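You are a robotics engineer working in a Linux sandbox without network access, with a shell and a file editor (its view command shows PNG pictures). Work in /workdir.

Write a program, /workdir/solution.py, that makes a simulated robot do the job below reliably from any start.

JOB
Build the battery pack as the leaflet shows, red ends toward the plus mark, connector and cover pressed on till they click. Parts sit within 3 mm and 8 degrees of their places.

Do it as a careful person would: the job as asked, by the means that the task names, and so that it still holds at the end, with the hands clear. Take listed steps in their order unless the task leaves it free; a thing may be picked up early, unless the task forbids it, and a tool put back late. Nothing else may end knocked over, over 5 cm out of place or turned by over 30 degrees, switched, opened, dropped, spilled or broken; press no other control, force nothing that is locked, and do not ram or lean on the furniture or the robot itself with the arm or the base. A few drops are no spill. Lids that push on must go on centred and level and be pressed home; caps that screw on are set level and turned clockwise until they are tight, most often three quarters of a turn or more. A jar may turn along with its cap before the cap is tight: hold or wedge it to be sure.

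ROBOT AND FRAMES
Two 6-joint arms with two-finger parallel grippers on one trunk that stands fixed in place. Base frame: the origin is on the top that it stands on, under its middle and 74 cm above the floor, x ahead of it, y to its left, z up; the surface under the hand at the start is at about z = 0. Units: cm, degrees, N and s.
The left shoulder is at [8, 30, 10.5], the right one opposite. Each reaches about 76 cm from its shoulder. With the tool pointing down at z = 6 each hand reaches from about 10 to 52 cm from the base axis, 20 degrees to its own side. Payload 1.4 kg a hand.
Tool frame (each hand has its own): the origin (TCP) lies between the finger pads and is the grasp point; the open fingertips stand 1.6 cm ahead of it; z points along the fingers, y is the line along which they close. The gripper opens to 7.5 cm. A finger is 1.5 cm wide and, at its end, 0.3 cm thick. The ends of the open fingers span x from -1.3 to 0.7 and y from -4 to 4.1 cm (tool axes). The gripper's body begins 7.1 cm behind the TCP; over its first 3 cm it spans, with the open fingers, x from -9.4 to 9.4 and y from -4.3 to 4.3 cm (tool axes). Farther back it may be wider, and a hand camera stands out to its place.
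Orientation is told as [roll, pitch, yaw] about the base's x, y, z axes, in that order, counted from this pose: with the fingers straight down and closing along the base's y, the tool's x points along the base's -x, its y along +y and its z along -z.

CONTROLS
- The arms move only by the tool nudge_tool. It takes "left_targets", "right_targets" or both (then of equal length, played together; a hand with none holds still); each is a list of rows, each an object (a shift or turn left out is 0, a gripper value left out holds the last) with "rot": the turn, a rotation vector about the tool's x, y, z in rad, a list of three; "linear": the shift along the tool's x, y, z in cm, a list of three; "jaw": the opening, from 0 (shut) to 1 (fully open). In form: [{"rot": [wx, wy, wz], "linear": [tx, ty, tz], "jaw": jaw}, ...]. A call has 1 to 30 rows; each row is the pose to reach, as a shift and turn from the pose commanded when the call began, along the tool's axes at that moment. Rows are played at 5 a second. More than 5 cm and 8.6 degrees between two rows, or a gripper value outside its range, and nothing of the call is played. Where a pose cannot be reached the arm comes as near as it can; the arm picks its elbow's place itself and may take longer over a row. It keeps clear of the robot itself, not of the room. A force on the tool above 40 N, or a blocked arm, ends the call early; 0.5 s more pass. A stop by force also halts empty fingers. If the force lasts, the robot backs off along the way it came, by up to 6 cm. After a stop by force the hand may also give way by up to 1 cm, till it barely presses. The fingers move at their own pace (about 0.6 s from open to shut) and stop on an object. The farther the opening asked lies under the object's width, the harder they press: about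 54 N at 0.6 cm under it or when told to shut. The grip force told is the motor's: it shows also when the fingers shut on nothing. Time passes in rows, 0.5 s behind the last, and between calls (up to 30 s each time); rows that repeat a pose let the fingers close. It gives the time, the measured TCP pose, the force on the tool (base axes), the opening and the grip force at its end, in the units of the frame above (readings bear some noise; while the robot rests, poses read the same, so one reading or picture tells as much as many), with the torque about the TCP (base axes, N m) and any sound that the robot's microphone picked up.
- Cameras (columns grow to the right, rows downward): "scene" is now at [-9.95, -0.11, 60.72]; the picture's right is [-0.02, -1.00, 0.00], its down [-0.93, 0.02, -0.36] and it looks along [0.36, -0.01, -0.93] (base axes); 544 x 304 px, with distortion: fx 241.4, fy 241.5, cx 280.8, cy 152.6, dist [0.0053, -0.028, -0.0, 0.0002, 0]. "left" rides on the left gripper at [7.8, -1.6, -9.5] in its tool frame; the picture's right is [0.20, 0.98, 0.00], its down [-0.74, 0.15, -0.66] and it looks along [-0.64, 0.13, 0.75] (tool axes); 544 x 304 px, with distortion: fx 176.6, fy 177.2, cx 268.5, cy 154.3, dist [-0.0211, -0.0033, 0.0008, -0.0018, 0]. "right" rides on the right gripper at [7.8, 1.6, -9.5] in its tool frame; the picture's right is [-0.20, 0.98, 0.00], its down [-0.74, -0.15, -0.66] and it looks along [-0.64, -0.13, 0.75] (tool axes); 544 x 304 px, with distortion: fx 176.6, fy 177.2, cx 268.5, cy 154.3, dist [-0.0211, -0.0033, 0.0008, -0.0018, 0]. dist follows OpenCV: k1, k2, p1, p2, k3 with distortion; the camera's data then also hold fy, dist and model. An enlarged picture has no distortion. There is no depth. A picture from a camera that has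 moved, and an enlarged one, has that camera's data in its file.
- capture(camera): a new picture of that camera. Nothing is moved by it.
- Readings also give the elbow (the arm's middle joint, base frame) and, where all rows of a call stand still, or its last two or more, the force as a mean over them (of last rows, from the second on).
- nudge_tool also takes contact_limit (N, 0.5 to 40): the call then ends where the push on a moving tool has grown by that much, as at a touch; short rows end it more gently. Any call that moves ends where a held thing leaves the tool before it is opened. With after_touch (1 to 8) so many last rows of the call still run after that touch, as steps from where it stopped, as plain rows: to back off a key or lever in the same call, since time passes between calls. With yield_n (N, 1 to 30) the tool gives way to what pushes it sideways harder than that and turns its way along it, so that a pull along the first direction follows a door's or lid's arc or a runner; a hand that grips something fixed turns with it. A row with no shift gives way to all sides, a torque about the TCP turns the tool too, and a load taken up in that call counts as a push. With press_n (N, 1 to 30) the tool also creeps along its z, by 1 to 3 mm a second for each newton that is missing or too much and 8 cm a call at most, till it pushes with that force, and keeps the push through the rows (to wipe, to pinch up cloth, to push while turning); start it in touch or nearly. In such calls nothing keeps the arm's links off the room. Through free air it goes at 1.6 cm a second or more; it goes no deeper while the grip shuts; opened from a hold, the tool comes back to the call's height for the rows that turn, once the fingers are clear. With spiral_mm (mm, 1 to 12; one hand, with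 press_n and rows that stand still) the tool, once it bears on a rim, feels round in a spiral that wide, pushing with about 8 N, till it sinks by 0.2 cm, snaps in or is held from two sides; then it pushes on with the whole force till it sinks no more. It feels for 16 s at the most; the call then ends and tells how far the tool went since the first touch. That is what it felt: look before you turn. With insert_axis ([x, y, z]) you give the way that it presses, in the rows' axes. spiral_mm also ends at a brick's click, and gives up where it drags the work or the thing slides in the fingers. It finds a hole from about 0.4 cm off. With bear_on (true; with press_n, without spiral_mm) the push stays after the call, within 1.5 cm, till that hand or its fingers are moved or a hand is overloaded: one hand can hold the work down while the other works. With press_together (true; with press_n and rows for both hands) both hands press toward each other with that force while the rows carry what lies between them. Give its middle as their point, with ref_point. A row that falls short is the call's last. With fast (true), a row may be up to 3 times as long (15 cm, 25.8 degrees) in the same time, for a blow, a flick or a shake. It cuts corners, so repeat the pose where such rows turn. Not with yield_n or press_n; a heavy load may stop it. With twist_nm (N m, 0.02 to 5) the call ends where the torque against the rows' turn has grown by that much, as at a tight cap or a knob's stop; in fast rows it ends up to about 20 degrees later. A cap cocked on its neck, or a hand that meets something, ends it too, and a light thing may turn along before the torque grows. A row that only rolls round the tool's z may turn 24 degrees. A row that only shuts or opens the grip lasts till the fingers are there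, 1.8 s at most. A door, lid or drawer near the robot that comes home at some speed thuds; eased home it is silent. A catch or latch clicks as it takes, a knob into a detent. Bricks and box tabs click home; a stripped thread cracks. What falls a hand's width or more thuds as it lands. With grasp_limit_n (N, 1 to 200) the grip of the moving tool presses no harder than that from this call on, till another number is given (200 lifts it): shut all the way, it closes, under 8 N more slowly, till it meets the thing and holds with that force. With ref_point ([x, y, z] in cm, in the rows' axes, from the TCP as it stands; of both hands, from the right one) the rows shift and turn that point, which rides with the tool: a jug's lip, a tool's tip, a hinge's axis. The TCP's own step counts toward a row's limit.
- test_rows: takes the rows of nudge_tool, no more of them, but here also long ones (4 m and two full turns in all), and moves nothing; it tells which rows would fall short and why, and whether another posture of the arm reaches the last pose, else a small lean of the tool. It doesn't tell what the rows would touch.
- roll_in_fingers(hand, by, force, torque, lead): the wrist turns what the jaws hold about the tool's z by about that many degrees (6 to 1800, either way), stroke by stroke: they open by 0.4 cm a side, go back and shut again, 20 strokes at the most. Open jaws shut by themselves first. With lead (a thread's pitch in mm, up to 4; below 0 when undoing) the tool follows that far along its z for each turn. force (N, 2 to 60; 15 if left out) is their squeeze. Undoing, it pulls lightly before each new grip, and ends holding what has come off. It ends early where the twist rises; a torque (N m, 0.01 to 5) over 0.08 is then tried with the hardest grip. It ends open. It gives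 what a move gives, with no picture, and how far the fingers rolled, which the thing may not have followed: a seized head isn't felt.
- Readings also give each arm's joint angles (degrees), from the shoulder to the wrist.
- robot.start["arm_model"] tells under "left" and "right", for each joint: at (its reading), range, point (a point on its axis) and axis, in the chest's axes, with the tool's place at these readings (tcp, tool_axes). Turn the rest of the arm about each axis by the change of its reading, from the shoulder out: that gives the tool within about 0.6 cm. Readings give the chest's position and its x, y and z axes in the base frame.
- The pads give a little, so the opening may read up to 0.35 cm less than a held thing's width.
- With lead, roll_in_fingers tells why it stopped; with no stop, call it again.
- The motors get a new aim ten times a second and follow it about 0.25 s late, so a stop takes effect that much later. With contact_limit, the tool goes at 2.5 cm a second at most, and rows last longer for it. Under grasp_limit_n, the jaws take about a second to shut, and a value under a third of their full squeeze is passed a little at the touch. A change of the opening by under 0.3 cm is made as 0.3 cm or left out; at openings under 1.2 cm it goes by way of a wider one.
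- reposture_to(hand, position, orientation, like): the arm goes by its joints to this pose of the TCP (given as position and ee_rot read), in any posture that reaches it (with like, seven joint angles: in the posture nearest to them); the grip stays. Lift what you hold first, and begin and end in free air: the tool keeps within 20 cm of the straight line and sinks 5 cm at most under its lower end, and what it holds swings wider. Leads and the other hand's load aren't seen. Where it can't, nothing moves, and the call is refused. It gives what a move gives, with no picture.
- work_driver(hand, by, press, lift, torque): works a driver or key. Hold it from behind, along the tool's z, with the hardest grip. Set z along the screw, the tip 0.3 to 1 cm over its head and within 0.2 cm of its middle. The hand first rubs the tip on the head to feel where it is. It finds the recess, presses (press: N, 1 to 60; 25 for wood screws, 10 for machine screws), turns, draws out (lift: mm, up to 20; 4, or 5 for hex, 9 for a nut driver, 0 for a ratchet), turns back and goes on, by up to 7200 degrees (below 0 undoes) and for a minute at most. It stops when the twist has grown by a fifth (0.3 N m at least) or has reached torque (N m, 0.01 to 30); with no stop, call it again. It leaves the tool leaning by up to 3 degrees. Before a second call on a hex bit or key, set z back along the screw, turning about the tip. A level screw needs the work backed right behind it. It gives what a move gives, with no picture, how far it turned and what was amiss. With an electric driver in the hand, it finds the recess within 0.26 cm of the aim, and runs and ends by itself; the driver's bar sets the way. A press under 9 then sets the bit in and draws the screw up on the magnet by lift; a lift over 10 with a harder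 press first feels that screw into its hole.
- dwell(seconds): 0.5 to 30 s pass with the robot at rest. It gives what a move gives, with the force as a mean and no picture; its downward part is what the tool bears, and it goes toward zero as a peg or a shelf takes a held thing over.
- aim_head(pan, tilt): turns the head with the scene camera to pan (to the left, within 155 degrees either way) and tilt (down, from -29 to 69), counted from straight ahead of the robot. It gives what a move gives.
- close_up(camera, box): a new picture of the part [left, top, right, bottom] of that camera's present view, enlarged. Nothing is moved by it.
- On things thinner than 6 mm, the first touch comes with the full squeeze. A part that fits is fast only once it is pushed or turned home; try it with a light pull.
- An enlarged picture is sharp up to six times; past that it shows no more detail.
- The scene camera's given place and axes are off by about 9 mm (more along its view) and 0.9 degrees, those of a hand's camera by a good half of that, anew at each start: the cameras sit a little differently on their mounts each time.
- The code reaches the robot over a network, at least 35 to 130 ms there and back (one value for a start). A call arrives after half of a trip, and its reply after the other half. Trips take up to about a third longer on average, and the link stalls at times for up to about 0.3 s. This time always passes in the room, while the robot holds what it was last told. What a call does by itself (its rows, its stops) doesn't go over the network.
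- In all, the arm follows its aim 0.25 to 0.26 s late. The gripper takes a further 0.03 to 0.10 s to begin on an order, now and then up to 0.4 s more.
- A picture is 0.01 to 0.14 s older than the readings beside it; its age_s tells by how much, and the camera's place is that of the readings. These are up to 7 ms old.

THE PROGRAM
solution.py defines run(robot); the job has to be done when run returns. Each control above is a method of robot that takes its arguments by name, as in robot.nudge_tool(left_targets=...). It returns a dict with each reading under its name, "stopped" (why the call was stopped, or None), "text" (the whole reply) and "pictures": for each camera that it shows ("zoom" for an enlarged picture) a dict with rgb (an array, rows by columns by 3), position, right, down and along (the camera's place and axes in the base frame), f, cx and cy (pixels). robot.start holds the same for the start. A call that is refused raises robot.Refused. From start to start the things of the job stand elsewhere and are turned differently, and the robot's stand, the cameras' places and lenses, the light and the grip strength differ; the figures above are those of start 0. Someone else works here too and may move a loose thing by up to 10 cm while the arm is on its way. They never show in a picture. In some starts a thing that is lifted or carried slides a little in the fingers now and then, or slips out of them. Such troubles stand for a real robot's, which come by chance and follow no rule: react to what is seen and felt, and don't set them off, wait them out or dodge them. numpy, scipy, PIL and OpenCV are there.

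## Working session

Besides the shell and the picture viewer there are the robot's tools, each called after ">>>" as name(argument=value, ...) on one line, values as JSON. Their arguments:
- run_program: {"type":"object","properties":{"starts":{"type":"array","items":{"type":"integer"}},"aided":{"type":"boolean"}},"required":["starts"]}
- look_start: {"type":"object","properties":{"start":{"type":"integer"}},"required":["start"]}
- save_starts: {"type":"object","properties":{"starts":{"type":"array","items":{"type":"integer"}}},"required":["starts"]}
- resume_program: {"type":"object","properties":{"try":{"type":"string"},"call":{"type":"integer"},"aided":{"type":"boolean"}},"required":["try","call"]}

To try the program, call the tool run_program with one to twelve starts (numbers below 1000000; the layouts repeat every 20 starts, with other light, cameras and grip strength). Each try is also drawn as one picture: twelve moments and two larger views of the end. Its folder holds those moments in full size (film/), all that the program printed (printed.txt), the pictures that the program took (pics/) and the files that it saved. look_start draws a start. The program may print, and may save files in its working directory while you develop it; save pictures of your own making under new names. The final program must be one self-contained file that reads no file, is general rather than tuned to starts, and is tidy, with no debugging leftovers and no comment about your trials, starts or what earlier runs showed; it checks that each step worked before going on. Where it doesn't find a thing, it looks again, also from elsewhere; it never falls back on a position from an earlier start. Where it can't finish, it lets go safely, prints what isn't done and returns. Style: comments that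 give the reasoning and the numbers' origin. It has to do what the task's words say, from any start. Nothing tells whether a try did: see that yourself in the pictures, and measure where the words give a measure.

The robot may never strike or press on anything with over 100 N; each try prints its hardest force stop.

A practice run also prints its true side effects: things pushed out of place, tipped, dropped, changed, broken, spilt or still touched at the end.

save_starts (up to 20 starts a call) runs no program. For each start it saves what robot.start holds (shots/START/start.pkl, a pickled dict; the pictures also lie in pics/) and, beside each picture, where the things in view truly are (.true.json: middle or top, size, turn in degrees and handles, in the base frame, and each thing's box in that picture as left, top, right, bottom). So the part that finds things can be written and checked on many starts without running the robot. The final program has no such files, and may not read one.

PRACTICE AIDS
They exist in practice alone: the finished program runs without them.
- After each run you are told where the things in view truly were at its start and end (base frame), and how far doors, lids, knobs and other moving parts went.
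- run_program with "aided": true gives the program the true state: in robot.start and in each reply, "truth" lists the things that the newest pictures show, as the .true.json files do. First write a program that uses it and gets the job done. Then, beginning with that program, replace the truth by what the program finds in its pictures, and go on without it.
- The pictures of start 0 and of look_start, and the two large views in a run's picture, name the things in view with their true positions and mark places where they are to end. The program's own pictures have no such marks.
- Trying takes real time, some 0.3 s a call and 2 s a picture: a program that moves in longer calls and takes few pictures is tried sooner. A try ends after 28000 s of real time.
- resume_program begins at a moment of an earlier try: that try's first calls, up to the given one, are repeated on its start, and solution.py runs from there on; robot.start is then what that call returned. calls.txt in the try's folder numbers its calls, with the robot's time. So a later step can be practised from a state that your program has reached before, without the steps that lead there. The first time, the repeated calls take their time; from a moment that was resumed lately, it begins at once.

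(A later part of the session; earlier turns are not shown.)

>>> run_program(starts=[0,1,2,3,4,5,6,7,8,9], aided=true)

```text
start 0: the program ran to its end; ended at 6 s after 13 calls; force stops 0; side effects: none; picture: runs/011_start0/film.png
truly, at the start (base frame, cm): battery cell middle [15.9, 22.5, 1.5], turned 90.0 degrees; battery cell middle [15.9, 17.9, 1.5], turned 90.0 degrees; battery cell middle [15.9, 13.3, 1.5], turned 90.0 degrees; battery cell middle [15.9, 8.7, 1.5], turned 90.0 degrees; battery cell middle [15.9, 4.1, 1.5], turned 90.0 degrees; battery cell middle [15.4, -2.8, 1.4], turned 92.0 degrees; blue contact plate middle [15.9, -16.9, 1.4], turned -90.0 degrees; white contact plate middle [15.9, -6.5, 1.4], turned -90.0 degrees; white contact plate middle [15.9, -22.1, 1.4], turned -90.0 degrees; red contact plate middle [15.9, -11.7, 1.4], turned -90.0 degrees; protection board middle [0.6, -16.3, 0.9], turned 78.0 degrees; battery connector middle [36.0, -4.7, 0.8], turned -18.0 degrees; battery cover middle [38.2, 11.1, 0.6], turned -87.0 degrees; lid hinge middle [28.9, 36.0, 1.4], turned 0.0 degrees; lid hinge middle [28.9, 41.0, 1.4], turned 0.0 degrees; flat battery middle [37.4, 46.0, 1.3], turned -90.0 degrees
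truly, at the end (base frame, cm): battery cell middle [15.9, 22.5, 1.5], turned 90.0 degrees; battery cell middle [15.9, 17.9, 1.5], turned 90.0 degrees; battery cell middle [15.9, 13.3, 1.5], turned 90.0 degrees; battery cell middle [15.9, 8.7, 1.5], turned 90.0 degrees; battery cell middle [15.9, 4.1, 1.5], turned 90.0 degrees; battery cell middle [15.4, -2.8, 1.4], turned 92.0 degrees; blue contact plate middle [15.9, -16.9, 1.4], turned -90.0 degrees; white contact plate middle [15.9, -22.1, 1.4], turned -90.0 degrees; red contact plate middle [15.9, -11.7, 1.4], turned -90.0 degrees; protection board middle [0.6, -16.3, 0.9], turned 78.0 degrees; battery connector middle [36.0, -4.7, 0.8], turned -18.0 degrees; battery cover middle [38.2, 11.1, 0.6], turned -87.0 degrees; processor middle [21.4, 51.8, 1.0], turned 0.0 degrees; radio card middle [21.4, 45.0, 1.0], turned -90.0 degrees; speaker middle [28.9, 52.5, 1.4], turned -90.0 degrees; memory stick middle [14.6, 39.8, 1.0], turned -90.0 degrees

start 1: the program ran to its end; ended at 6 s after 13 calls; force stops 0; side effects: none; picture: runs/011_start1/film.png
truly, at the start (base frame, cm): battery cell middle [25.9, 22.5, 1.5], turned 90.0 degrees; battery cell middle [25.9, 17.9, 1.5], turned 90.0 degrees; battery cell middle [25.9, 13.3, 1.5], turned 90.0 degrees; battery cell middle [25.9, 8.7, 1.5], turned 90.0 degrees; battery cell middle [25.9, 4.1, 1.5], turned 90.0 degrees; battery cell middle [25.9, -0.5, 1.5], turned 90.0 degrees; blue contact plate middle [25.9, -16.9, 1.4], turned -90.0 degrees; white contact plate middle [25.9, -22.1, 1.4], turned -90.0 degrees; red contact plate middle [25.9, -11.7, 1.4], turned -90.0 degrees; protection board middle [43.1, -19.0, 0.9],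 turned -109.0 degrees; battery connector middle [43.5, 13.5, 0.8], turned -179.0 degrees; battery cover middle [50.0, 9.8, 0.6], turned -92.0 degrees; lid hinge middle [38.9, 36.0, 1.4], turned 0.0 degrees; coin cell middle [31.4, 33.0, 1.0], turned -90.0 degrees; lid hinge middle [38.9, 41.0, 1.4], turned 0.0 degrees; port board middle [31.4, 38.5, 1.3], turned -90.0 degrees
truly, at the end (base frame, cm): battery cell middle [25.9, 22.5, 1.5], turned 90.0 degrees; battery cell middle [25.9, 17.9, 1.5], turned 90.0 degrees; battery cell middle [25.9, 13.3, 1.5], turned 90.0 degrees; battery cell middle [25.9, 8.7, 1.5], turned 90.0 degrees; battery cell middle [25.9, 4.1, 1.5], turned 90.0 degrees; battery cell middle [25.9, -0.5, 1.5], turned 90.0 degrees; blue contact plate middle [25.9, -16.9, 1.4], turned -90.0 degrees; white contact plate middle [25.9, -22.1, 1.4], turned -90.0 degrees; red contact plate middle [25.9, -11.7, 1.4], turned -90.0 degrees; protection board middle [43.1, -19.0, 0.9], turned -109.0 degrees; battery connector middle [43.5, 13.5, 0.8], turned -179.0 degrees; battery cover middle [50.0, 9.8, 0.6], turned -92.0 degrees; memory stick middle [24.6, 50.0, 1.0], turned -90.0 degrees; memory stick middle [24.6, 39.8, 1.0], turned -90.0 degrees; processor middle [31.4, 51.8, 1.0], turned 0.0 degrees; radio card middle [31.4, 45.0, 1.0], turned -90.0 degrees

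start 2: the program ran to its end; ended at 6 s after 13 calls; force stops 0; side effects: none; picture: runs/011_start2/film.png
truly, at the start (base frame, cm): battery cell middle [25.9, 27.5, 1.5], turned 90.0 degrees; battery cell middle [25.9, 22.9, 1.5], turned 90.0 degrees; battery cell middle [25.9, 18.3, 1.5], turned 90.0 degrees; battery cell middle [25.9, 13.7, 1.5], turned 90.0 degrees; battery cell middle [25.9, 9.1, 1.5], turned 90.0 degrees; battery cell middle [26.2, 2.2, 1.4], turned 90.0 degrees; blue contact plate middle [25.9, -11.9, 1.4], turned -90.0 degrees; white contact plate middle [25.9, -17.1, 1.4], turned -90.0 degrees; protection board middle [37.7, -15.1, 0.9], turned 0.0 degrees; battery connector middle [51.6, -5.5, 0.8], turned -139.0 degrees; battery cover middle [48.5, 14.1, 0.6], turned -82.0 degrees; lid hinge middle [38.9, 41.0, 1.4], turned 0.0 degrees; coin cell middle [31.4, 38.0, 1.0], turned -90.0 degrees; port board middle [31.4, 43.5, 1.3], turned -90.0 degrees; lid hinge middle [38.9, 46.0, 1.4], turned 0.0 degrees; radio card middle [31.4, 50.0, 1.0], turned -90.0 degrees
truly, at the end (base frame, cm): battery cell middle [25.9, 27.5, 1.5], turned 90.0 degrees; battery cell middle [25.9, 22.9, 1.5], turned 90.0 degrees; battery cell middle [25.9, 18.3, 1.5], turned 90.0 degrees; battery cell middle [25.9, 13.7, 1.5], turned 90.0 degrees; battery cell middle [25.9, 9.1, 1.5], turned 90.0 degrees; battery cell middle [26.2, 2.2, 1.4], turned 90.0 degrees; blue contact plate middle [25.9, -11.9, 1.4], turned -90.0 degrees; white contact plate middle [25.9, -17.1, 1.4], turned -90.0 degrees; red contact plate middle [25.9, -6.7, 1.4], turned -90.0 degrees; protection board middle [37.7, -15.1, 0.9], turned 0.0 degrees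; battery connector middle [51.6, -5.5, 0.8], turned -139.0 degrees; battery cover middle [48.5, 14.1, 0.6], turned -82.0 degrees; memory stick middle [24.6, 55.0, 1.0], turned -90.0 degrees; memory stick middle [24.6, 44.8, 1.0], turned -90.0 degrees; radio card middle [31.4, 50.0, 1.0], turned -90.0 degrees; processor middle [31.4, 56.8, 1.0], turned 0.0 degrees

start 3: the program ran to its end; ended at 6 s after 13 calls; force stops 0; side effects: none; picture: runs/011_start3/film.png
truly, at the start (base frame, cm): battery cell middle [25.9, 22.5, 1.5], turned 90.0 degrees; battery cell middle [25.9, 17.9, 1.5], turned 90.0 degrees; battery cell middle [25.9, 13.3, 1.5], turned 90.0 degrees; battery cell middle [25.9, 8.7, 1.5], turned 90.0 degrees; battery cell middle [25.9, 4.1, 1.5], turned 90.0 degrees; battery cell middle [25.9, -0.5, 1.5], turned 90.0 degrees; blue contact plate middle [25.9, -16.9, 1.4], turned -90.0 degrees; white contact plate middle [25.9, -22.1, 1.4], turned -90.0 degrees; protection board middle [36.6, -27.7, 0.9], turned -44.0 degrees; battery connector middle [35.3, -18.3, 0.8], turned 131.0 degrees; battery cover middle [47.6, 3.3, 0.6], turned -91.0 degrees; lid hinge middle [38.9, 36.0, 1.4], turned 0.0 degrees; coin cell middle [31.4, 33.0, 1.0], turned -90.0 degrees; lid hinge middle [38.9, 41.0, 1.4], turned 0.0 degrees; port board middle [31.4, 38.5, 1.3], turned -90.0 degrees; speaker middle [38.9, 47.3, 1.4], turned -90.0 degrees
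truly, at the end (base frame, cm): battery cell middle [25.9, 22.5, 1.5], turned 90.0 degrees; battery cell middle [25.9, 17.9, 1.5], turned 90.0 degrees; battery cell middle [25.9, 13.3, 1.5], turned 90.0 degrees; battery cell middle [25.9, 8.7, 1.5], turned 90.0 degrees; battery cell middle [25.9, 4.1, 1.5], turned 90.0 degrees; battery cell middle [25.9, -0.5, 1.5], turned 90.0 degrees; blue contact plate middle [25.9, -16.9, 1.4], turned -90.0 degrees; white contact plate middle [25.9, -22.1, 1.4], turned -90.0 degrees; protection board middle [36.6, -27.7, 0.9], turned -44.0 degrees; battery connector middle [35.3, -18.3, 0.8], turned 131.0 degrees; battery cover middle [47.6, 3.3, 0.6], turned -91.0 degrees; memory stick middle [24.6, 50.0, 1.0], turned -90.0 degrees; memory stick middle [24.6, 39.8, 1.0], turned -90.0 degrees; processor middle [31.4, 51.8, 1.0], turned 0.0 degrees; radio card middle [31.4, 45.0, 1.0], turned -90.0 degrees; port board middle [31.4, 38.5, 1.3], turned -90.0 degrees

start 4: the program ran to its end; ended at 7 s after 13 calls; force stops 0; side effects: none; picture: runs/011_start4/film.png
truly, at the start (base frame, cm): battery cell middle [25.9, 22.5, 1.5], turned 90.0 degrees; battery cell middle [25.9, 17.9, 1.5], turned 90.0 degrees; battery cell middle [25.9, 13.3, 1.5], turned 90.0 degrees; battery cell middle [25.9, 8.7, 1.5], turned 90.0 degrees; battery cell middle [25.9, 4.1, 1.5], turned 90.0 degrees; battery cell middle [26.0, -2.7, 1.4], turned 91.0 degrees; blue contact plate middle [25.9, -16.9, 1.4], turned -90.0 degrees; white contact plate middle [25.9, -6.5, 1.4], turned -90.0 degrees; white contact plate middle [25.9, -22.1, 1.4], turned -90.0 degrees; red contact plate middle [25.9, -11.7, 1.4],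 turned -90.0 degrees; protection board middle [30.1, -30.4, 0.9], turned -137.0 degrees; battery connector middle [43.8, -20.3, 0.8], turned 152.0 degrees; battery cover middle [47.7, 15.3, 0.6], turned -85.0 degrees; lid hinge middle [38.9, 36.0, 1.4], turned 0.0 degrees; coin cell middle [31.4, 33.0, 1.0], turned -90.0 degrees; lid hinge middle [38.9, 41.0, 1.4], turned 0.0 degrees
truly, at the end (base frame, cm): battery cell middle [25.9, 22.5, 1.5], turned 90.0 degrees; battery cell middle [25.9, 17.9, 1.5], turned 90.0 degrees; battery cell middle [25.9, 13.3, 1.5], turned 90.0 degrees; battery cell middle [25.9, 8.7, 1.5], turned 90.0 degrees; battery cell middle [25.9, 4.1, 1.5], turned 90.0 degrees; battery cell middle [26.0, -2.7, 1.4], turned 91.0 degrees; blue contact plate middle [25.9, -16.9, 1.4], turned -90.0 degrees; white contact plate middle [25.9, -6.5, 1.4], turned -90.0 degrees; white contact plate middle [25.9, -22.1, 1.4], turned -90.0 degrees; red contact plate middle [25.9, -11.7, 1.4], turned -90.0 degrees; protection board middle [30.1, -30.4, 0.9], turned -137.0 degrees; battery connector middle [43.8, -20.3, 0.8], turned 152.0 degrees; battery cover middle [47.7, 15.3, 0.6], turned -85.0 degrees; memory stick middle [24.6, 50.0, 1.0], turned -90.0 degrees; memory stick middle [24.6, 39.8, 1.0], turned -90.0 degrees; processor middle [31.4, 51.8, 1.0], turned 0.0 degrees

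start 5: the program ran to its end; ended at 6 s after 13 calls; force stops 0; side effects: none; picture: runs/011_start5/film.png
truly, at the start (base frame, cm): battery cell middle [25.9, 27.5, 1.5], turned 90.0 degrees; battery cell middle [25.9, 22.9, 1.5], turned 90.0 degrees; battery cell middle [25.9, 18.3, 1.5], turned 90.0 degrees; battery cell middle [25.9, 13.7, 1.5], turned 90.0 degrees; battery cell middle [25.9, 9.1, 1.5], turned 90.0 degrees; battery cell middle [25.5, 4.5, 1.5], turned 90.0 degrees; blue contact plate middle [25.9, -11.9, 1.4], turned -90.0 degrees; white contact plate middle [25.9, -1.5, 1.4], turned -90.0 degrees; white contact plate middle [25.9, -17.1, 1.4], turned -90.0 degrees; red contact plate middle [25.9, -6.7, 1.4], turned -90.0 degrees; protection board middle [42.7, -18.4, 0.9], turned 102.0 degrees; battery connector middle [35.9, -18.4, 0.8], turned -87.0 degrees; battery cover middle [47.6, 18.2, 0.6], turned -85.0 degrees; lid hinge middle [38.9, 41.0, 1.4], turned 0.0 degrees; coin cell middle [31.4, 38.0, 1.0], turned -90.0 degrees; port board middle [31.4, 43.5, 1.3], turned -90.0 degrees
truly, at the end (base frame, cm): battery cell middle [25.9, 27.5, 1.5], turned 90.0 degrees; battery cell middle [25.9, 22.9, 1.5], turned 90.0 degrees; battery cell middle [25.9, 18.3, 1.5], turned 90.0 degrees; battery cell middle [25.9, 13.7, 1.5], turned 90.0 degrees; battery cell middle [25.9, 9.1, 1.5], turned 90.0 degrees; battery cell middle [25.5, 4.5, 1.5], turned 90.0 degrees; blue contact plate middle [25.9, -11.9, 1.4], turned -90.0 degrees; white contact plate middle [25.9, -1.5, 1.4], turned -90.0 degrees; white contact plate middle [25.9, -17.1, 1.4], turned -90.0 degrees; red contact plate middle [25.9, -6.7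, 1.4], turned -90.0 degrees; protection board middle [42.7, -18.4, 0.9], turned 102.0 degrees; battery connector middle [35.9, -18.4, 0.8], turned -87.0 degrees; battery cover middle [47.6, 18.2, 0.6], turned -85.0 degrees; memory stick middle [24.6, 55.0, 1.0], turned -90.0 degrees; memory stick middle [24.6, 44.8, 1.0], turned -90.0 degrees; radio card middle [31.4, 50.0, 1.0], turned -90.0 degrees

start 6: the program ran to its end; ended at 6 s after 13 calls; force stops 0; side effects: none; picture: runs/011_start6/film.png
truly, at the start (base frame, cm): battery cell middle [25.9, 27.5, 1.5], turned 90.0 degrees; battery cell middle [25.9, 22.9, 1.5], turned 90.0 degrees; battery cell middle [25.9, 18.3, 1.5], turned 90.0 degrees; battery cell middle [25.9, 13.7, 1.5], turned 90.0 degrees; battery cell middle [25.9, 9.1, 1.5], turned 90.0 degrees; battery cell middle [25.9, 4.5, 1.5], turned 90.0 degrees; blue contact plate middle [25.9, -11.9, 1.4], turned -90.0 degrees; white contact plate middle [25.9, -17.1, 1.4], turned -90.0 degrees; red contact plate middle [25.9, -6.7, 1.4], turned -90.0 degrees; protection board middle [42.8, -21.6, 0.9], turned -32.0 degrees; battery connector middle [32.9, -23.0, 0.8], turned -138.0 degrees; battery cover middle [47.7, 19.5, 0.6], turned -81.0 degrees; lid hinge middle [38.9, 41.0, 1.4], turned 0.0 degrees; coin cell middle [31.4, 38.0, 1.0], turned -90.0 degrees; port board middle [31.4, 43.5, 1.3], turned -90.0 degrees; lid hinge middle [38.9, 46.0, 1.4], turned 0.0 degrees
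truly, at the end (base frame, cm): battery cell middle [25.9, 27.5, 1.5], turned 90.0 degrees; battery cell middle [25.9, 22.9, 1.5], turned 90.0 degrees; battery cell middle [25.9, 18.3, 1.5], turned 90.0 degrees; battery cell middle [25.9, 13.7, 1.5], turned 90.0 degrees; battery cell middle [25.9, 9.1, 1.5], turned 90.0 degrees; battery cell middle [25.9, 4.5, 1.5], turned 90.0 degrees; blue contact plate middle [25.9, -11.9, 1.4], turned -90.0 degrees; white contact plate middle [25.9, -1.5, 1.4], turned -90.0 degrees; white contact plate middle [25.9, -17.1, 1.4], turned -90.0 degrees; red contact plate middle [25.9, -6.7, 1.4], turned -90.0 degrees; protection board middle [42.8, -21.6, 0.9], turned -32.0 degrees; battery connector middle [32.9, -23.0, 0.8], turned -138.0 degrees; battery cover middle [47.7, 19.5, 0.6], turned -81.0 degrees; memory stick middle [24.6, 55.0, 1.0], turned -90.0 degrees; memory stick middle [24.6, 44.8, 1.0], turned -90.0 degrees; radio card middle [31.4, 50.0, 1.0], turned -90.0 degrees

start 7: the program ran to its end; ended at 6 s after 13 calls; force stops 0; side effects: none; picture: runs/011_start7/film.png
truly, at the start (base frame, cm): battery cell middle [25.9, 12.5, 1.5], turned 90.0 degrees; battery cell middle [25.9, 7.9, 1.5], turned 90.0 degrees; battery cell middle [25.9, 3.3, 1.5], turned 90.0 degrees; battery cell middle [25.9, -1.3, 1.5], turned 90.0 degrees; battery cell middle [25.9, -5.9, 1.5], turned 90.0 degrees; battery cell middle [25.9, -10.5, 1.5], turned 90.0 degrees; blue contact plate middle [25.9, -26.9, 1.4], turned -90.0 degrees; white contact plate middle [25.9, -16.5, 1.4], turned -90.0 degrees; white contact plate middle [25.9, -32.1, 1.4], turned -90.0 degrees; red contact plate middle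 [25.9, -21.7, 1.4], turned -90.0 degrees; protection board middle [40.0, -38.7, 0.9], turned 41.0 degrees; battery connector middle [17.6, -11.9, 0.8], turned -51.0 degrees; battery cover middle [46.9, 5.7, 0.6], turned -80.0 degrees; lid hinge middle [38.9, 31.0, 1.4], turned 0.0 degrees; lid hinge middle [38.9, 26.0, 1.4], turned 0.0 degrees; speaker middle [38.9, 37.3, 1.4], turned -90.0 degrees
truly, at the end (base frame, cm): battery cell middle [25.9, 12.5, 1.5], turned 90.0 degrees; battery cell middle [25.9, 7.9, 1.5], turned 90.0 degrees; battery cell middle [25.9, 3.3, 1.5], turned 90.0 degrees; battery cell middle [25.9, -1.3, 1.5], turned 90.0 degrees; battery cell middle [25.9, -5.9, 1.5], turned 90.0 degrees; battery cell middle [25.9, -10.5, 1.5], turned 90.0 degrees; blue contact plate middle [25.9, -26.9, 1.4], turned -90.0 degrees; white contact plate middle [25.9, -16.5, 1.4], turned -90.0 degrees; white contact plate middle [25.9, -32.1, 1.4], turned -90.0 degrees; red contact plate middle [25.9, -21.7, 1.4], turned -90.0 degrees; protection board middle [40.0, -38.7, 0.9], turned 41.0 degrees; battery connector middle [17.6, -11.9, 0.8], turned -51.0 degrees; battery cover middle [46.9, 5.7, 0.6], turned -80.0 degrees; memory stick middle [24.6, 40.0, 1.0], turned -90.0 degrees; processor middle [31.4, 41.8, 1.0], turned 0.0 degrees; radio card middle [31.4, 35.0, 1.0], turned -90.0 degrees

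start 8: the program ran to its end; ended at 6 s after 13 calls; force stops 0; side effects: none; picture: runs/011_start8/film.png
truly, at the start (base frame, cm): battery cell middle [25.9, 12.5, 1.5], turned 90.0 degrees; battery cell middle [25.9, 7.9, 1.5], turned 90.0 degrees; battery cell middle [25.9, 3.3, 1.5], turned 90.0 degrees; battery cell middle [25.9, -1.3, 1.5], turned 90.0 degrees; battery cell middle [25.9, -5.9, 1.5], turned 90.0 degrees; battery cell middle [25.9, -10.5, 1.5], turned 90.0 degrees; blue contact plate middle [25.9, -26.9, 1.4], turned -90.0 degrees; white contact plate middle [25.9, -16.5, 1.4], turned -90.0 degrees; white contact plate middle [25.9, -32.1, 1.4], turned -90.0 degrees; red contact plate middle [25.9, -21.7, 1.4], turned -90.0 degrees; protection board middle [31.6, -39.7, 0.9], turned 166.0 degrees; battery connector middle [51.6, -22.3, 0.8], turned -7.0 degrees; battery cover middle [48.0, -5.2, 0.6], turned 82.0 degrees; lid hinge middle [38.9, 31.0, 1.4], turned 0.0 degrees; lid hinge middle [38.9, 26.0, 1.4], turned 0.0 degrees; speaker middle [38.9, 37.3, 1.4], turned -90.0 degrees
truly, at the end (base frame, cm): battery cell middle [25.9, 12.5, 1.5], turned 90.0 degrees; battery cell middle [25.9, 7.9, 1.5], turned 90.0 degrees; battery cell middle [25.9, 3.3, 1.5], turned 90.0 degrees; battery cell middle [25.9, -1.3, 1.5], turned 90.0 degrees; battery cell middle [25.9, -5.9, 1.5], turned 90.0 degrees; battery cell middle [25.9, -10.5, 1.5], turned 90.0 degrees; blue contact plate middle [25.9, -26.9, 1.4], turned -90.0 degrees; white contact plate middle [25.9, -16.5, 1.4], turned -90.0 degrees; white contact plate middle [25.9, -32.1, 1.4], turned -90.0 degrees; red contact plate middle [25.9, -21.7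, 1.4], turned -90.0 degrees; protection board middle [31.6, -39.7, 0.9], turned 166.0 degrees; battery connector middle [51.6, -22.3, 0.8], turned -7.0 degrees; battery cover middle [48.0, -5.2, 0.6], turned 82.0 degrees; memory stick middle [24.6, 40.0, 1.0], turned -90.0 degrees; processor middle [31.4, 41.8, 1.0], turned 0.0 degrees; radio card middle [31.4, 35.0, 1.0], turned -90.0 degrees

start 9: the program ran to its end; ended at 6 s after 13 calls; force stops 0; side effects: none; picture: runs/011_start9/film.png
truly, at the start (base frame, cm): battery cell middle [25.9, 22.5, 1.5], turned 90.0 degrees; battery cell middle [25.9, 17.9, 1.5], turned 90.0 degrees; battery cell middle [25.9, 13.3, 1.5], turned 90.0 degrees; battery cell middle [25.9, 8.7, 1.5], turned 90.0 degrees; battery cell middle [25.9, 4.1, 1.5], turned 90.0 degrees; battery cell middle [26.1, -2.3, 1.4], turned 95.0 degrees; blue contact plate middle [25.9, -16.9, 1.4], turned -90.0 degrees; white contact plate middle [25.9, -6.5, 1.4], turned -90.0 degrees; white contact plate middle [25.9, -22.1, 1.4], turned -90.0 degrees; red contact plate middle [25.9, -11.7, 1.4], turned -90.0 degrees; protection board middle [31.4, -34.9, 0.9], turned -164.0 degrees; battery connector middle [22.3, -29.6, 0.8], turned 121.0 degrees; battery cover middle [48.5, 12.8, 0.6], turned -85.0 degrees; lid hinge middle [38.9, 36.0, 1.4], turned 0.0 degrees; coin cell middle [31.4, 33.0, 1.0], turned -90.0 degrees; lid hinge middle [38.9, 41.0, 1.4], turned 0.0 degrees
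truly, at the end (base frame, cm): battery cell middle [25.9, 22.5, 1.5], turned 90.0 degrees; battery cell middle [25.9, 17.9, 1.5], turned 90.0 degrees; battery cell middle [25.9, 13.3, 1.5], turned 90.0 degrees; battery cell middle [25.9, 8.7, 1.5], turned 90.0 degrees; battery cell middle [25.9, 4.1, 1.5], turned 90.0 degrees; battery cell middle [26.1, -2.3, 1.4], turned 95.0 degrees; blue contact plate middle [25.9, -16.9, 1.4], turned -90.0 degrees; white contact plate middle [25.9, -6.5, 1.4], turned -90.0 degrees; white contact plate middle [25.9, -22.1, 1.4], turned -90.0 degrees; red contact plate middle [25.9, -11.7, 1.4], turned -90.0 degrees; protection board middle [31.4, -34.9, 0.9], turned -164.0 degrees; battery connector middle [22.3, -29.6, 0.8], turned 121.0 degrees; battery cover middle [48.5, 12.8, 0.6], turned -85.0 degrees; memory stick middle [24.6, 50.0, 1.0], turned -90.0 degrees; memory stick middle [24.6, 39.8, 1.0], turned -90.0 degrees; processor middle [31.4, 51.8, 1.0], turned 0.0 degrees
```

>>> run_program(starts=[10,11,12,13,14,15,16,17,18,19], aided=true)

```text
start 10: the program ran to its end; ended at 7 s after 13 calls; force stops 0; side effects: none; picture: runs/012_start10/film.png
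truly, at the start (base frame, cm): battery cell middle [20.9, 17.5, 1.5], turned 90.0 degrees; battery cell middle [20.9, 12.9, 1.5], turned 90.0 degrees; battery cell middle [21.3, 8.3, 1.5], turned 90.0 degrees; battery cell middle [20.9, 3.7, 1.5], turned 90.0 degrees; battery cell middle [20.9, -0.9, 1.5], turned 90.0 degrees; battery cell middle [20.9, -5.5, 1.5], turned 90.0 degrees; blue contact plate middle [20.9, -21.9, 1.4], turned -90.0 degrees; white contact plate middle [20.9, -11.5, 1.4], turned -90.0 degrees; white contact plate middle [20.9, -27.1, 1.4], turned -90.0 degrees; red contact plate middle [20.9, -16.7, 1.4], turned -90.0 degrees; protection board middle [34.1, -25.4, 0.9], turned 1.0 degrees; battery connector middle [26.9, -33.5, 0.8], turned -146.0 degrees; battery cover middle [42.2, 6.8, 0.6], turned -86.0 degrees; lid hinge middle [33.9, 31.0, 1.4], turned 0.0 degrees; lid hinge middle [33.9, 36.0, 1.4], turned 0.0 degrees; flat battery middle [42.4, 41.0, 1.3], turned -90.0 degrees
truly, at the end (base frame, cm): battery cell middle [20.9, 17.5, 1.5], turned 90.0 degrees; battery cell middle [20.9, 12.9, 1.5], turned 90.0 degrees; battery cell middle [21.3, 8.3, 1.5], turned 90.0 degrees; battery cell middle [20.9, 3.7, 1.5], turned 90.0 degrees; battery cell middle [20.9, -0.9, 1.5], turned 90.0 degrees; battery cell middle [20.9, -5.5, 1.5], turned 90.0 degrees; blue contact plate middle [20.9, -21.9, 1.4], turned -90.0 degrees; white contact plate middle [20.9, -11.5, 1.4], turned -90.0 degrees; white contact plate middle [20.9, -27.1, 1.4], turned -90.0 degrees; red contact plate middle [20.9, -16.7, 1.4], turned -90.0 degrees; protection board middle [34.1, -25.4, 0.9], turned 1.0 degrees; battery connector middle [26.9, -33.5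, 0.8], turned -146.0 degrees; battery cover middle [42.2, 6.8, 0.6], turned -86.0 degrees; memory stick middle [19.6, 45.0, 1.0], turned -90.0 degrees; processor middle [26.4, 46.8, 1.0], turned 0.0 degrees; radio card middle [26.4, 40.0, 1.0], turned -90.0 degrees

start 11: the program ran to its end; ended at 7 s after 13 calls; force stops 0; side effects: none; picture: runs/012_start11/film.png
truly, at the start (base frame, cm): battery cell middle [20.9, 22.5, 1.5], turned 90.0 degrees; battery cell middle [20.9, 17.9, 1.5], turned 90.0 degrees; battery cell middle [20.9, 13.3, 1.5], turned 90.0 degrees; battery cell middle [20.9, 8.7, 1.5], turned 90.0 degrees; battery cell middle [20.9, 4.1, 1.5], turned 90.0 degrees; battery cell middle [20.9, -0.5, 1.5], turned 90.0 degrees; blue contact plate middle [20.9, -16.9, 1.4], turned -90.0 degrees; white contact plate middle [20.9, -6.5, 1.4], turned -90.0 degrees; white contact plate middle [20.9, -22.1, 1.4], turned -90.0 degrees; red contact plate middle [20.9, -11.7, 1.4], turned -90.0 degrees; protection board middle [36.1, -25.2, 0.9], turned -128.0 degrees; battery connector middle [27.6, -33.5, 0.8], turned -140.0 degrees; battery cover middle [42.9, 9.9, 0.6], turned -93.0 degrees; lid hinge middle [33.9, 36.0, 1.4], turned 0.0 degrees; lid hinge middle [33.9, 41.0, 1.4], turned 0.0 degrees; coin cell middle [26.4, 33.0, 1.0], turned -90.0 degrees
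truly, at the end (base frame, cm): battery cell middle [20.9, 22.5, 1.5], turned 90.0 degrees; battery cell middle [20.9, 17.9, 1.5], turned 90.0 degrees; battery cell middle [20.9, 13.3, 1.5], turned 90.0 degrees; battery cell middle [20.9, 8.7, 1.5], turned 90.0 degrees; battery cell middle [20.9, 4.1, 1.5], turned 90.0 degrees; battery cell middle [20.9, -0.5, 1.5], turned 90.0 degrees; blue contact plate middle [20.9, -16.9, 1.4], turned -90.0 degrees; white contact plate middle [20.9, -6.5, 1.4], turned -90.0 degrees; white contact plate middle [20.9, -22.1, 1.4], turned -90.0 degrees; red contact plate middle [20.9, -11.7, 1.4], turned -90.0 degrees; protection board middle [36.1, -25.2, 0.9], turned -128.0 degrees; battery connector middle [27.6, -33.5, 0.8], turned -140.0 degrees; battery cover middle [42.9, 9.9, 0.6], turned -93.0 degrees; memory stick middle [19.6, 50.0, 1.0], turned -90.0 degrees; processor middle [26.4, 51.8, 1.0], turned 0.0 degrees; radio card middle [26.4, 45.0, 1.0], turned -90.0 degrees

start 12: the program ran to its end; ended at 7 s after 13 calls; force stops 0; side effects: none; picture: runs/012_start12/film.png
truly, at the start (base frame, cm): battery cell middle [20.9, 22.5, 1.5], turned 90.0 degrees; battery cell middle [20.9, 17.9, 1.5], turned 90.0 degrees; battery cell middle [20.9, 13.3, 1.5], turned 90.0 degrees; battery cell middle [20.8, 8.7, 1.5], turned 90.0 degrees; battery cell middle [20.9, 4.1, 1.5], turned 90.0 degrees; battery cell middle [20.9, -0.5, 1.5], turned 90.0 degrees; blue contact plate middle [20.9, -16.9, 1.4], turned -90.0 degrees; white contact plate middle [20.9, -6.5, 1.4], turned -90.0 degrees; white contact plate middle [20.9, -22.1, 1.4], turned -90.0 degrees; red contact plate middle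 [20.9, -11.7, 1.4], turned -90.0 degrees; protection board middle [33.4, -23.6, 0.9], turned 29.0 degrees; battery connector middle [8.2, 2.0, 0.8], turned 35.0 degrees; battery cover middle [43.9, 9.0, 0.6], turned -90.0 degrees; lid hinge middle [33.9, 36.0, 1.4], turned 0.0 degrees; lid hinge middle [33.9, 41.0, 1.4], turned 0.0 degrees; coin cell middle [26.4, 33.0, 1.0], turned -90.0 degrees
truly, at the end (base frame, cm): battery cell middle [20.9, 22.5, 1.5], turned 90.0 degrees; battery cell middle [20.9, 17.9, 1.5], turned 90.0 degrees; battery cell middle [20.9, 13.3, 1.5], turned 90.0 degrees; battery cell middle [20.8, 8.7, 1.5], turned 90.0 degrees; battery cell middle [20.9, 4.1, 1.5], turned 90.0 degrees; battery cell middle [20.9, -0.5, 1.5], turned 90.0 degrees; blue contact plate middle [20.9, -16.9, 1.4], turned -90.0 degrees; white contact plate middle [20.9, -6.5, 1.4], turned -90.0 degrees; white contact plate middle [20.9, -22.1, 1.4], turned -90.0 degrees; red contact plate middle [20.9, -11.7, 1.4], turned -90.0 degrees; protection board middle [33.4, -23.6, 0.9], turned 29.0 degrees; battery connector middle [8.2, 2.0, 0.8], turned 35.0 degrees; battery cover middle [43.9, 9.0, 0.6], turned -90.0 degrees; memory stick middle [19.6, 50.0, 1.0], turned -90.0 degrees; processor middle [26.4, 51.8, 1.0], turned 0.0 degrees; memory stick middle [19.6, 39.8, 1.0], turned -90.0 degrees

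start 13: the program ran to its end; ended at 6 s after 13 calls; force stops 0; side effects: none; picture: runs/012_start13/film.png
truly, at the start (base frame, cm): battery cell middle [25.9, 27.5, 1.5], turned 90.0 degrees; battery cell middle [25.9, 22.9, 1.5], turned 90.0 degrees; battery cell middle [25.9, 18.3, 1.5], turned 90.0 degrees; battery cell middle [25.9, 13.7, 1.5], turned 90.0 degrees; battery cell middle [25.9, 9.1, 1.5], turned 90.0 degrees; battery cell middle [25.6, 2.6, 1.4], turned 86.0 degrees; white contact plate middle [25.9, -17.1, 1.4], turned -90.0 degrees; protection board middle [36.4, -21.8, 0.9], turned -100.0 degrees; battery connector middle [26.9, -28.6, 0.8], turned 124.0 degrees; battery cover middle [48.3, 15.2, 0.6], turned -89.0 degrees; lid hinge middle [38.9, 41.0, 1.4], turned 0.0 degrees; coin cell middle [31.4, 38.0, 1.0], turned -90.0 degrees; port board middle [31.4, 43.5, 1.3], turned -90.0 degrees; lid hinge middle [38.9, 46.0, 1.4], turned 0.0 degrees; memory stick middle [24.6, 44.8, 1.0], turned -90.0 degrees; radio card middle [31.4, 50.0, 1.0], turned -90.0 degrees
truly, at the end (base frame, cm): battery cell middle [25.9, 27.5, 1.5], turned 90.0 degrees; battery cell middle [25.9, 22.9, 1.5], turned 90.0 degrees; battery cell middle [25.9, 18.3, 1.5], turned 90.0 degrees; battery cell middle [25.9, 13.7, 1.5], turned 90.0 degrees; battery cell middle [25.9, 9.1, 1.5], turned 90.0 degrees; battery cell middle [25.6, 2.6, 1.4], turned 86.0 degrees; blue contact plate middle [25.9, -11.9, 1.4], turned -90.0 degrees; white contact plate middle [25.9, -17.1, 1.4], turned -90.0 degrees; protection board middle [36.4, -21.8, 0.9], turned -100.0 degrees; battery connector middle [26.9, -28.6, 0.8], turned 124.0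 degrees; battery cover middle [48.3, 15.2, 0.6], turned -89.0 degrees; memory stick middle [24.6, 55.0, 1.0], turned -90.0 degrees; memory stick middle [24.6, 44.8, 1.0], turned -90.0 degrees; radio card middle [31.4, 50.0, 1.0], turned -90.0 degrees; processor middle [31.4, 56.8, 1.0], turned 0.0 degrees; port board middle [31.4, 43.5, 1.3], turned -90.0 degrees

start 14: the program ran to its end; ended at 6 s after 13 calls; force stops 0; side effects: none; picture: runs/012_start14/film.png
truly, at the start (base frame, cm): battery cell middle [20.9, 17.5, 1.5], turned 90.0 degrees; battery cell middle [20.9, 12.9, 1.5], turned 90.0 degrees; battery cell middle [20.9, 8.3, 1.5], turned 90.0 degrees; battery cell middle [20.9, 3.7, 1.5], turned 90.0 degrees; battery cell middle [20.9, -0.9, 1.5], turned 90.0 degrees; battery cell middle [20.9, -5.5, 1.5], turned 90.0 degrees; blue contact plate middle [20.9, -21.9, 1.4], turned -90.0 degrees; white contact plate middle [20.9, -11.5, 1.4], turned -90.0 degrees; white contact plate middle [20.9, -27.1, 1.4], turned -90.0 degrees; red contact plate middle [20.9, -16.7, 1.4], turned -90.0 degrees; protection board middle [23.0, -37.6, 0.9], turned 90.0 degrees; battery connector middle [33.6, -24.5, 0.8], turned 101.0 degrees; battery cover middle [41.2, 12.6, 0.6], turned -90.0 degrees; lid hinge middle [33.9, 31.0, 1.4], turned 0.0 degrees; lid hinge middle [33.9, 36.0, 1.4], turned 0.0 degrees; flat battery middle [42.4, 41.0, 1.3], turned -90.0 degrees
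truly, at the end (base frame, cm): battery cell middle [20.9, 17.5, 1.5], turned 90.0 degrees; battery cell middle [20.9, 12.9, 1.5], turned 90.0 degrees; battery cell middle [20.9, 8.3, 1.5], turned 90.0 degrees; battery cell middle [20.9, 3.7, 1.5], turned 90.0 degrees; battery cell middle [20.9, -0.9, 1.5], turned 90.0 degrees; battery cell middle [20.9, -5.5, 1.5], turned 90.0 degrees; blue contact plate middle [20.9, -21.9, 1.4], turned -90.0 degrees; white contact plate middle [20.9, -11.5, 1.4], turned -90.0 degrees; white contact plate middle [20.9, -27.1, 1.4], turned -90.0 degrees; red contact plate middle [20.9, -16.7, 1.4], turned -90.0 degrees; protection board middle [23.0, -37.6, 0.9], turned 90.0 degrees; battery connector middle [33.6, -24.5, 0.8], turned 101.0 degrees; battery cover middle [41.2, 12.6, 0.6], turned -90.0 degrees; memory stick middle [19.6, 45.0, 1.0], turned -90.0 degrees; processor middle [26.4, 46.8, 1.0], turned 0.0 degrees; radio card middle [26.4, 40.0, 1.0], turned -90.0 degrees

start 15: the program ran to its end; ended at 7 s after 13 calls; force stops 0; side effects: none; picture: runs/012_start15/film.png
truly, at the start (base frame, cm): battery cell middle [25.9, 22.5, 1.5], turned 90.0 degrees; battery cell middle [25.9, 17.9, 1.5], turned 90.0 degrees; battery cell middle [25.9, 13.3, 1.5], turned 90.0 degrees; battery cell middle [25.9, 8.7, 1.5], turned 90.0 degrees; battery cell middle [25.9, 4.1, 1.5], turned 90.0 degrees; battery cell middle [25.9, -0.5, 1.5], turned 90.0 degrees; blue contact plate middle [25.9, -16.9, 1.4], turned -90.0 degrees; white contact plate middle [25.9, -6.5, 1.4], turned -90.0 degrees; white contact plate middle [25.9, -22.1, 1.4], turned -90.0 degrees; red contact plate middle [25.9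, -11.7, 1.4], turned -90.0 degrees; protection board middle [39.0, -22.3, 0.9], turned -16.0 degrees; battery connector middle [51.3, -27.4, 0.8], turned -12.0 degrees; battery cover middle [48.5, 10.5, 0.6], turned -96.0 degrees; lid hinge middle [38.9, 36.0, 1.4], turned 0.0 degrees; coin cell middle [31.4, 33.0, 1.0], turned -90.0 degrees; lid hinge middle [38.9, 41.0, 1.4], turned 0.0 degrees
truly, at the end (base frame, cm): battery cell middle [25.9, 22.5, 1.5], turned 90.0 degrees; battery cell middle [25.9, 17.9, 1.5], turned 90.0 degrees; battery cell middle [25.9, 13.3, 1.5], turned 90.0 degrees; battery cell middle [25.9, 8.7, 1.5], turned 90.0 degrees; battery cell middle [25.9, 4.1, 1.5], turned 90.0 degrees; battery cell middle [25.9, -0.5, 1.5], turned 90.0 degrees; blue contact plate middle [25.9, -16.9, 1.4], turned -90.0 degrees; white contact plate middle [25.9, -6.5, 1.4], turned -90.0 degrees; white contact plate middle [25.9, -22.1, 1.4], turned -90.0 degrees; red contact plate middle [25.9, -11.7, 1.4], turned -90.0 degrees; protection board middle [39.0, -22.3, 0.9], turned -16.0 degrees; battery connector middle [51.3, -27.4, 0.8], turned -12.0 degrees; battery cover middle [48.5, 10.5, 0.6], turned -96.0 degrees; memory stick middle [24.6, 50.0, 1.0], turned -90.0 degrees; memory stick middle [24.6, 39.8, 1.0], turned -90.0 degrees; processor middle [31.4, 51.8, 1.0], turned 0.0 degrees

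start 16: the program ran to its end; ended at 6 s after 13 calls; force stops 0; side effects: none; picture: runs/012_start16/film.png
truly, at the start (base frame, cm): battery cell middle [25.9, 22.5, 1.5], turned 90.0 degrees; battery cell middle [25.9, 17.9, 1.5], turned 90.0 degrees; battery cell middle [25.6, 13.3, 1.5], turned 90.0 degrees; battery cell middle [25.9, 8.7, 1.5], turned 90.0 degrees; battery cell middle [25.9, 4.1, 1.5], turned 90.0 degrees; battery cell middle [26.0, -0.5, 1.5], turned 90.0 degrees; blue contact plate middle [25.9, -16.9, 1.4], turned -90.0 degrees; white contact plate middle [25.9, -6.5, 1.4], turned -90.0 degrees; white contact plate middle [25.9, -22.1, 1.4], turned -90.0 degrees; red contact plate middle [25.9, -11.7, 1.4], turned -90.0 degrees; protection board middle [45.2, -14.7, 1.2], turned -115.0 degrees; battery connector middle [34.3, -18.3, 0.8], turned -54.0 degrees; battery cover middle [47.6, 10.7, 0.6], turned -90.0 degrees; lid hinge middle [38.9, 36.0, 1.4], turned 0.0 degrees; coin cell middle [31.4, 33.0, 1.0], turned -90.0 degrees; lid hinge middle [38.9, 41.0, 1.4], turned 0.0 degrees
truly, at the end (base frame, cm): battery cell middle [25.9, 22.5, 1.5], turned 90.0 degrees; battery cell middle [25.9, 17.9, 1.5], turned 90.0 degrees; battery cell middle [25.6, 13.3, 1.5], turned 90.0 degrees; battery cell middle [25.9, 8.7, 1.5], turned 90.0 degrees; battery cell middle [25.9, 4.1, 1.5], turned 90.0 degrees; battery cell middle [26.0, -0.5, 1.5], turned 90.0 degrees; blue contact plate middle [25.9, -16.9, 1.4], turned -90.0 degrees; white contact plate middle [25.9, -6.5, 1.4], turned -90.0 degrees; white contact plate middle [25.9, -22.1, 1.4], turned -90.0 degrees; red contact plate middle [25.9,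 -11.7, 1.4], turned -90.0 degrees; protection board middle [45.2, -14.7, 1.2], turned -115.0 degrees; battery connector middle [34.3, -18.3, 0.8], turned -54.0 degrees; battery cover middle [47.6, 10.7, 0.6], turned -90.0 degrees; memory stick middle [24.6, 50.0, 1.0], turned -90.0 degrees; memory stick middle [24.6, 39.8, 1.0], turned -90.0 degrees; processor middle [31.4, 51.8, 1.0], turned 0.0 degrees

start 17: the program ran to its end; ended at 6 s after 13 calls; force stops 0; side effects: none; picture: runs/012_start17/film.png
truly, at the start (base frame, cm): battery cell middle [25.9, 22.5, 1.5], turned 90.0 degrees; battery cell middle [25.9, 17.9, 1.5], turned 90.0 degrees; battery cell middle [25.9, 13.3, 1.5], turned 90.0 degrees; battery cell middle [25.9, 8.7, 1.5], turned 90.0 degrees; battery cell middle [25.8, 4.1, 1.5], turned 90.0 degrees; battery cell middle [26.3, -2.8, 1.4], turned 92.0 degrees; blue contact plate middle [25.9, -16.9, 1.4], turned -90.0 degrees; white contact plate middle [25.9, -6.5, 1.4], turned -90.0 degrees; white contact plate middle [25.9, -22.1, 1.4], turned -90.0 degrees; red contact plate middle [25.9, -11.7, 1.4], turned -90.0 degrees; protection board middle [43.9, -25.7, 0.9], turned -87.0 degrees; battery connector middle [34.0, -18.7, 0.8], turned -13.0 degrees; battery cover middle [48.5, 13.1, 0.6], turned -88.0 degrees; lid hinge middle [38.9, 36.0, 1.4], turned 0.0 degrees; coin cell middle [31.4, 33.0, 1.0], turned -90.0 degrees; lid hinge middle [38.9, 41.0, 1.4], turned 0.0 degrees
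truly, at the end (base frame, cm): battery cell middle [25.9, 22.5, 1.5], turned 90.0 degrees; battery cell middle [25.9, 17.9, 1.5], turned 90.0 degrees; battery cell middle [25.9, 13.3, 1.5], turned 90.0 degrees; battery cell middle [25.9, 8.7, 1.5], turned 90.0 degrees; battery cell middle [25.8, 4.1, 1.5], turned 90.0 degrees; battery cell middle [26.3, -2.8, 1.4], turned 92.0 degrees; blue contact plate middle [25.9, -16.9, 1.4], turned -90.0 degrees; white contact plate middle [25.9, -6.5, 1.4], turned -90.0 degrees; white contact plate middle [25.9, -22.1, 1.4], turned -90.0 degrees; red contact plate middle [25.9, -11.7, 1.4], turned -90.0 degrees; protection board middle [43.9, -25.7, 0.9], turned -87.0 degrees; battery connector middle [34.0, -18.7, 0.8], turned -13.0 degrees; battery cover middle [48.5, 13.1, 0.6], turned -88.0 degrees; memory stick middle [24.6, 50.0, 1.0], turned -90.0 degrees; memory stick middle [24.6, 39.8, 1.0], turned -90.0 degrees; processor middle [31.4, 51.8, 1.0], turned 0.0 degrees

start 18: the program ran to its end; ended at 6 s after 13 calls; force stops 0; side effects: none; picture: runs/012_start18/film.png
truly, at the start (base frame, cm): battery cell middle [25.9, 32.5, 1.5], turned 90.0 degrees; battery cell middle [25.9, 27.9, 1.5], turned 90.0 degrees; battery cell middle [26.4, 23.3, 1.5], turned 90.0 degrees; battery cell middle [25.9, 18.7, 1.5], turned 90.0 degrees; battery cell middle [25.9, 14.1, 1.5], turned 90.0 degrees; battery cell middle [26.0, 6.6, 1.4], turned 91.0 degrees; blue contact plate middle [25.9, -6.9, 1.4], turned -90.0 degrees; white contact plate middle [25.9, 3.5, 1.4], turned -90.0 degrees; white contact plate middle [25.9, -12.1, 1.4], turned -90.0 degrees; red contact plate middle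 [25.9, -1.7, 1.4], turned -90.0 degrees; protection board middle [28.6, -22.6, 0.9], turned -45.0 degrees; battery connector middle [18.2, -0.1, 0.8], turned 27.0 degrees; battery cover middle [46.3, 22.9, 0.6], turned -73.0 degrees; coin cell middle [31.4, 43.0, 1.0], turned -90.0 degrees; lid hinge middle [38.9, 46.0, 1.4], turned 0.0 degrees; port board middle [31.4, 48.5, 1.3], turned -90.0 degrees
truly, at the end (base frame, cm): battery cell middle [25.9, 32.5, 1.5], turned 90.0 degrees; battery cell middle [25.9, 27.9, 1.5], turned 90.0 degrees; battery cell middle [26.4, 23.3, 1.5], turned 90.0 degrees; battery cell middle [25.9, 18.7, 1.5], turned 90.0 degrees; battery cell middle [25.9, 14.1, 1.5], turned 90.0 degrees; battery cell middle [26.0, 6.6, 1.4], turned 91.0 degrees; blue contact plate middle [25.9, -6.9, 1.4], turned -90.0 degrees; white contact plate middle [25.9, 3.5, 1.4], turned -90.0 degrees; white contact plate middle [25.9, -12.1, 1.4], turned -90.0 degrees; red contact plate middle [25.9, -1.7, 1.4], turned -90.0 degrees; protection board middle [28.6, -22.6, 0.9], turned -45.0 degrees; battery connector middle [18.2, -0.1, 0.8], turned 27.0 degrees; battery cover middle [46.3, 22.9, 0.6], turned -73.0 degrees; memory stick middle [24.6, 49.8, 1.0], turned -90.0 degrees; port board middle [31.4, 48.5, 1.3], turned -90.0 degrees; radio card middle [31.4, 55.0, 1.0], turned -90.0 degrees

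start 19: the program ran to its end; ended at 6 s after 13 calls; force stops 0; side effects: none; picture: runs/012_start19/film.png
truly, at the start (base frame, cm): battery cell middle [20.9, 17.5, 1.5], turned 90.0 degrees; battery cell middle [20.9, 12.9, 1.5], turned 90.0 degrees; battery cell middle [20.9, 8.3, 1.5], turned 90.0 degrees; battery cell middle [20.9, 3.7, 1.5], turned 90.0 degrees; battery cell middle [20.9, -0.9, 1.5], turned 90.0 degrees; battery cell middle [20.9, -5.5, 1.5], turned 90.0 degrees; blue contact plate middle [20.9, -21.9, 1.4], turned -90.0 degrees; white contact plate middle [20.9, -11.5, 1.4], turned -90.0 degrees; white contact plate middle [20.9, -27.1, 1.4], turned -90.0 degrees; red contact plate middle [20.9, -16.7, 1.4], turned -90.0 degrees; protection board middle [1.8, -13.0, 0.9], turned -32.0 degrees; battery connector middle [38.5, -33.7, 0.8], turned 22.0 degrees; battery cover middle [43.4, 17.9, 0.7], turned -94.0 degrees; lid hinge middle [33.9, 31.0, 1.4], turned 0.0 degrees; lid hinge middle [33.9, 36.0, 1.4], turned 0.0 degrees; flat battery middle [42.4, 41.0, 1.3], turned -90.0 degrees
truly, at the end (base frame, cm): battery cell middle [20.9, 17.5, 1.5], turned 90.0 degrees; battery cell middle [20.9, 12.9, 1.5], turned 90.0 degrees; battery cell middle [20.9, 8.3, 1.5], turned 90.0 degrees; battery cell middle [20.9, 3.7, 1.5], turned 90.0 degrees; battery cell middle [20.9, -0.9, 1.5], turned 90.0 degrees; battery cell middle [20.9, -5.5, 1.5], turned 90.0 degrees; blue contact plate middle [20.9, -21.9, 1.4], turned -90.0 degrees; white contact plate middle [20.9, -11.5, 1.4], turned -90.0 degrees; white contact plate middle [20.9, -27.1, 1.4], turned -90.0 degrees; red contact plate middle [20.9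, -16.7, 1.4], turned -90.0 degrees; protection board middle [1.8, -13.0, 0.9], turned -32.0 degrees; battery connector middle [38.5, -33.7, 0.8], turned 22.0 degrees; battery cover middle [43.4, 17.9, 0.7], turned -94.0 degrees; memory stick middle [19.6, 45.0, 1.0], turned -90.0 degrees; processor middle [26.4, 46.8, 1.0], turned 0.0 degrees; radio card middle [26.4, 40.0, 1.0], turned -90.0 degrees
```

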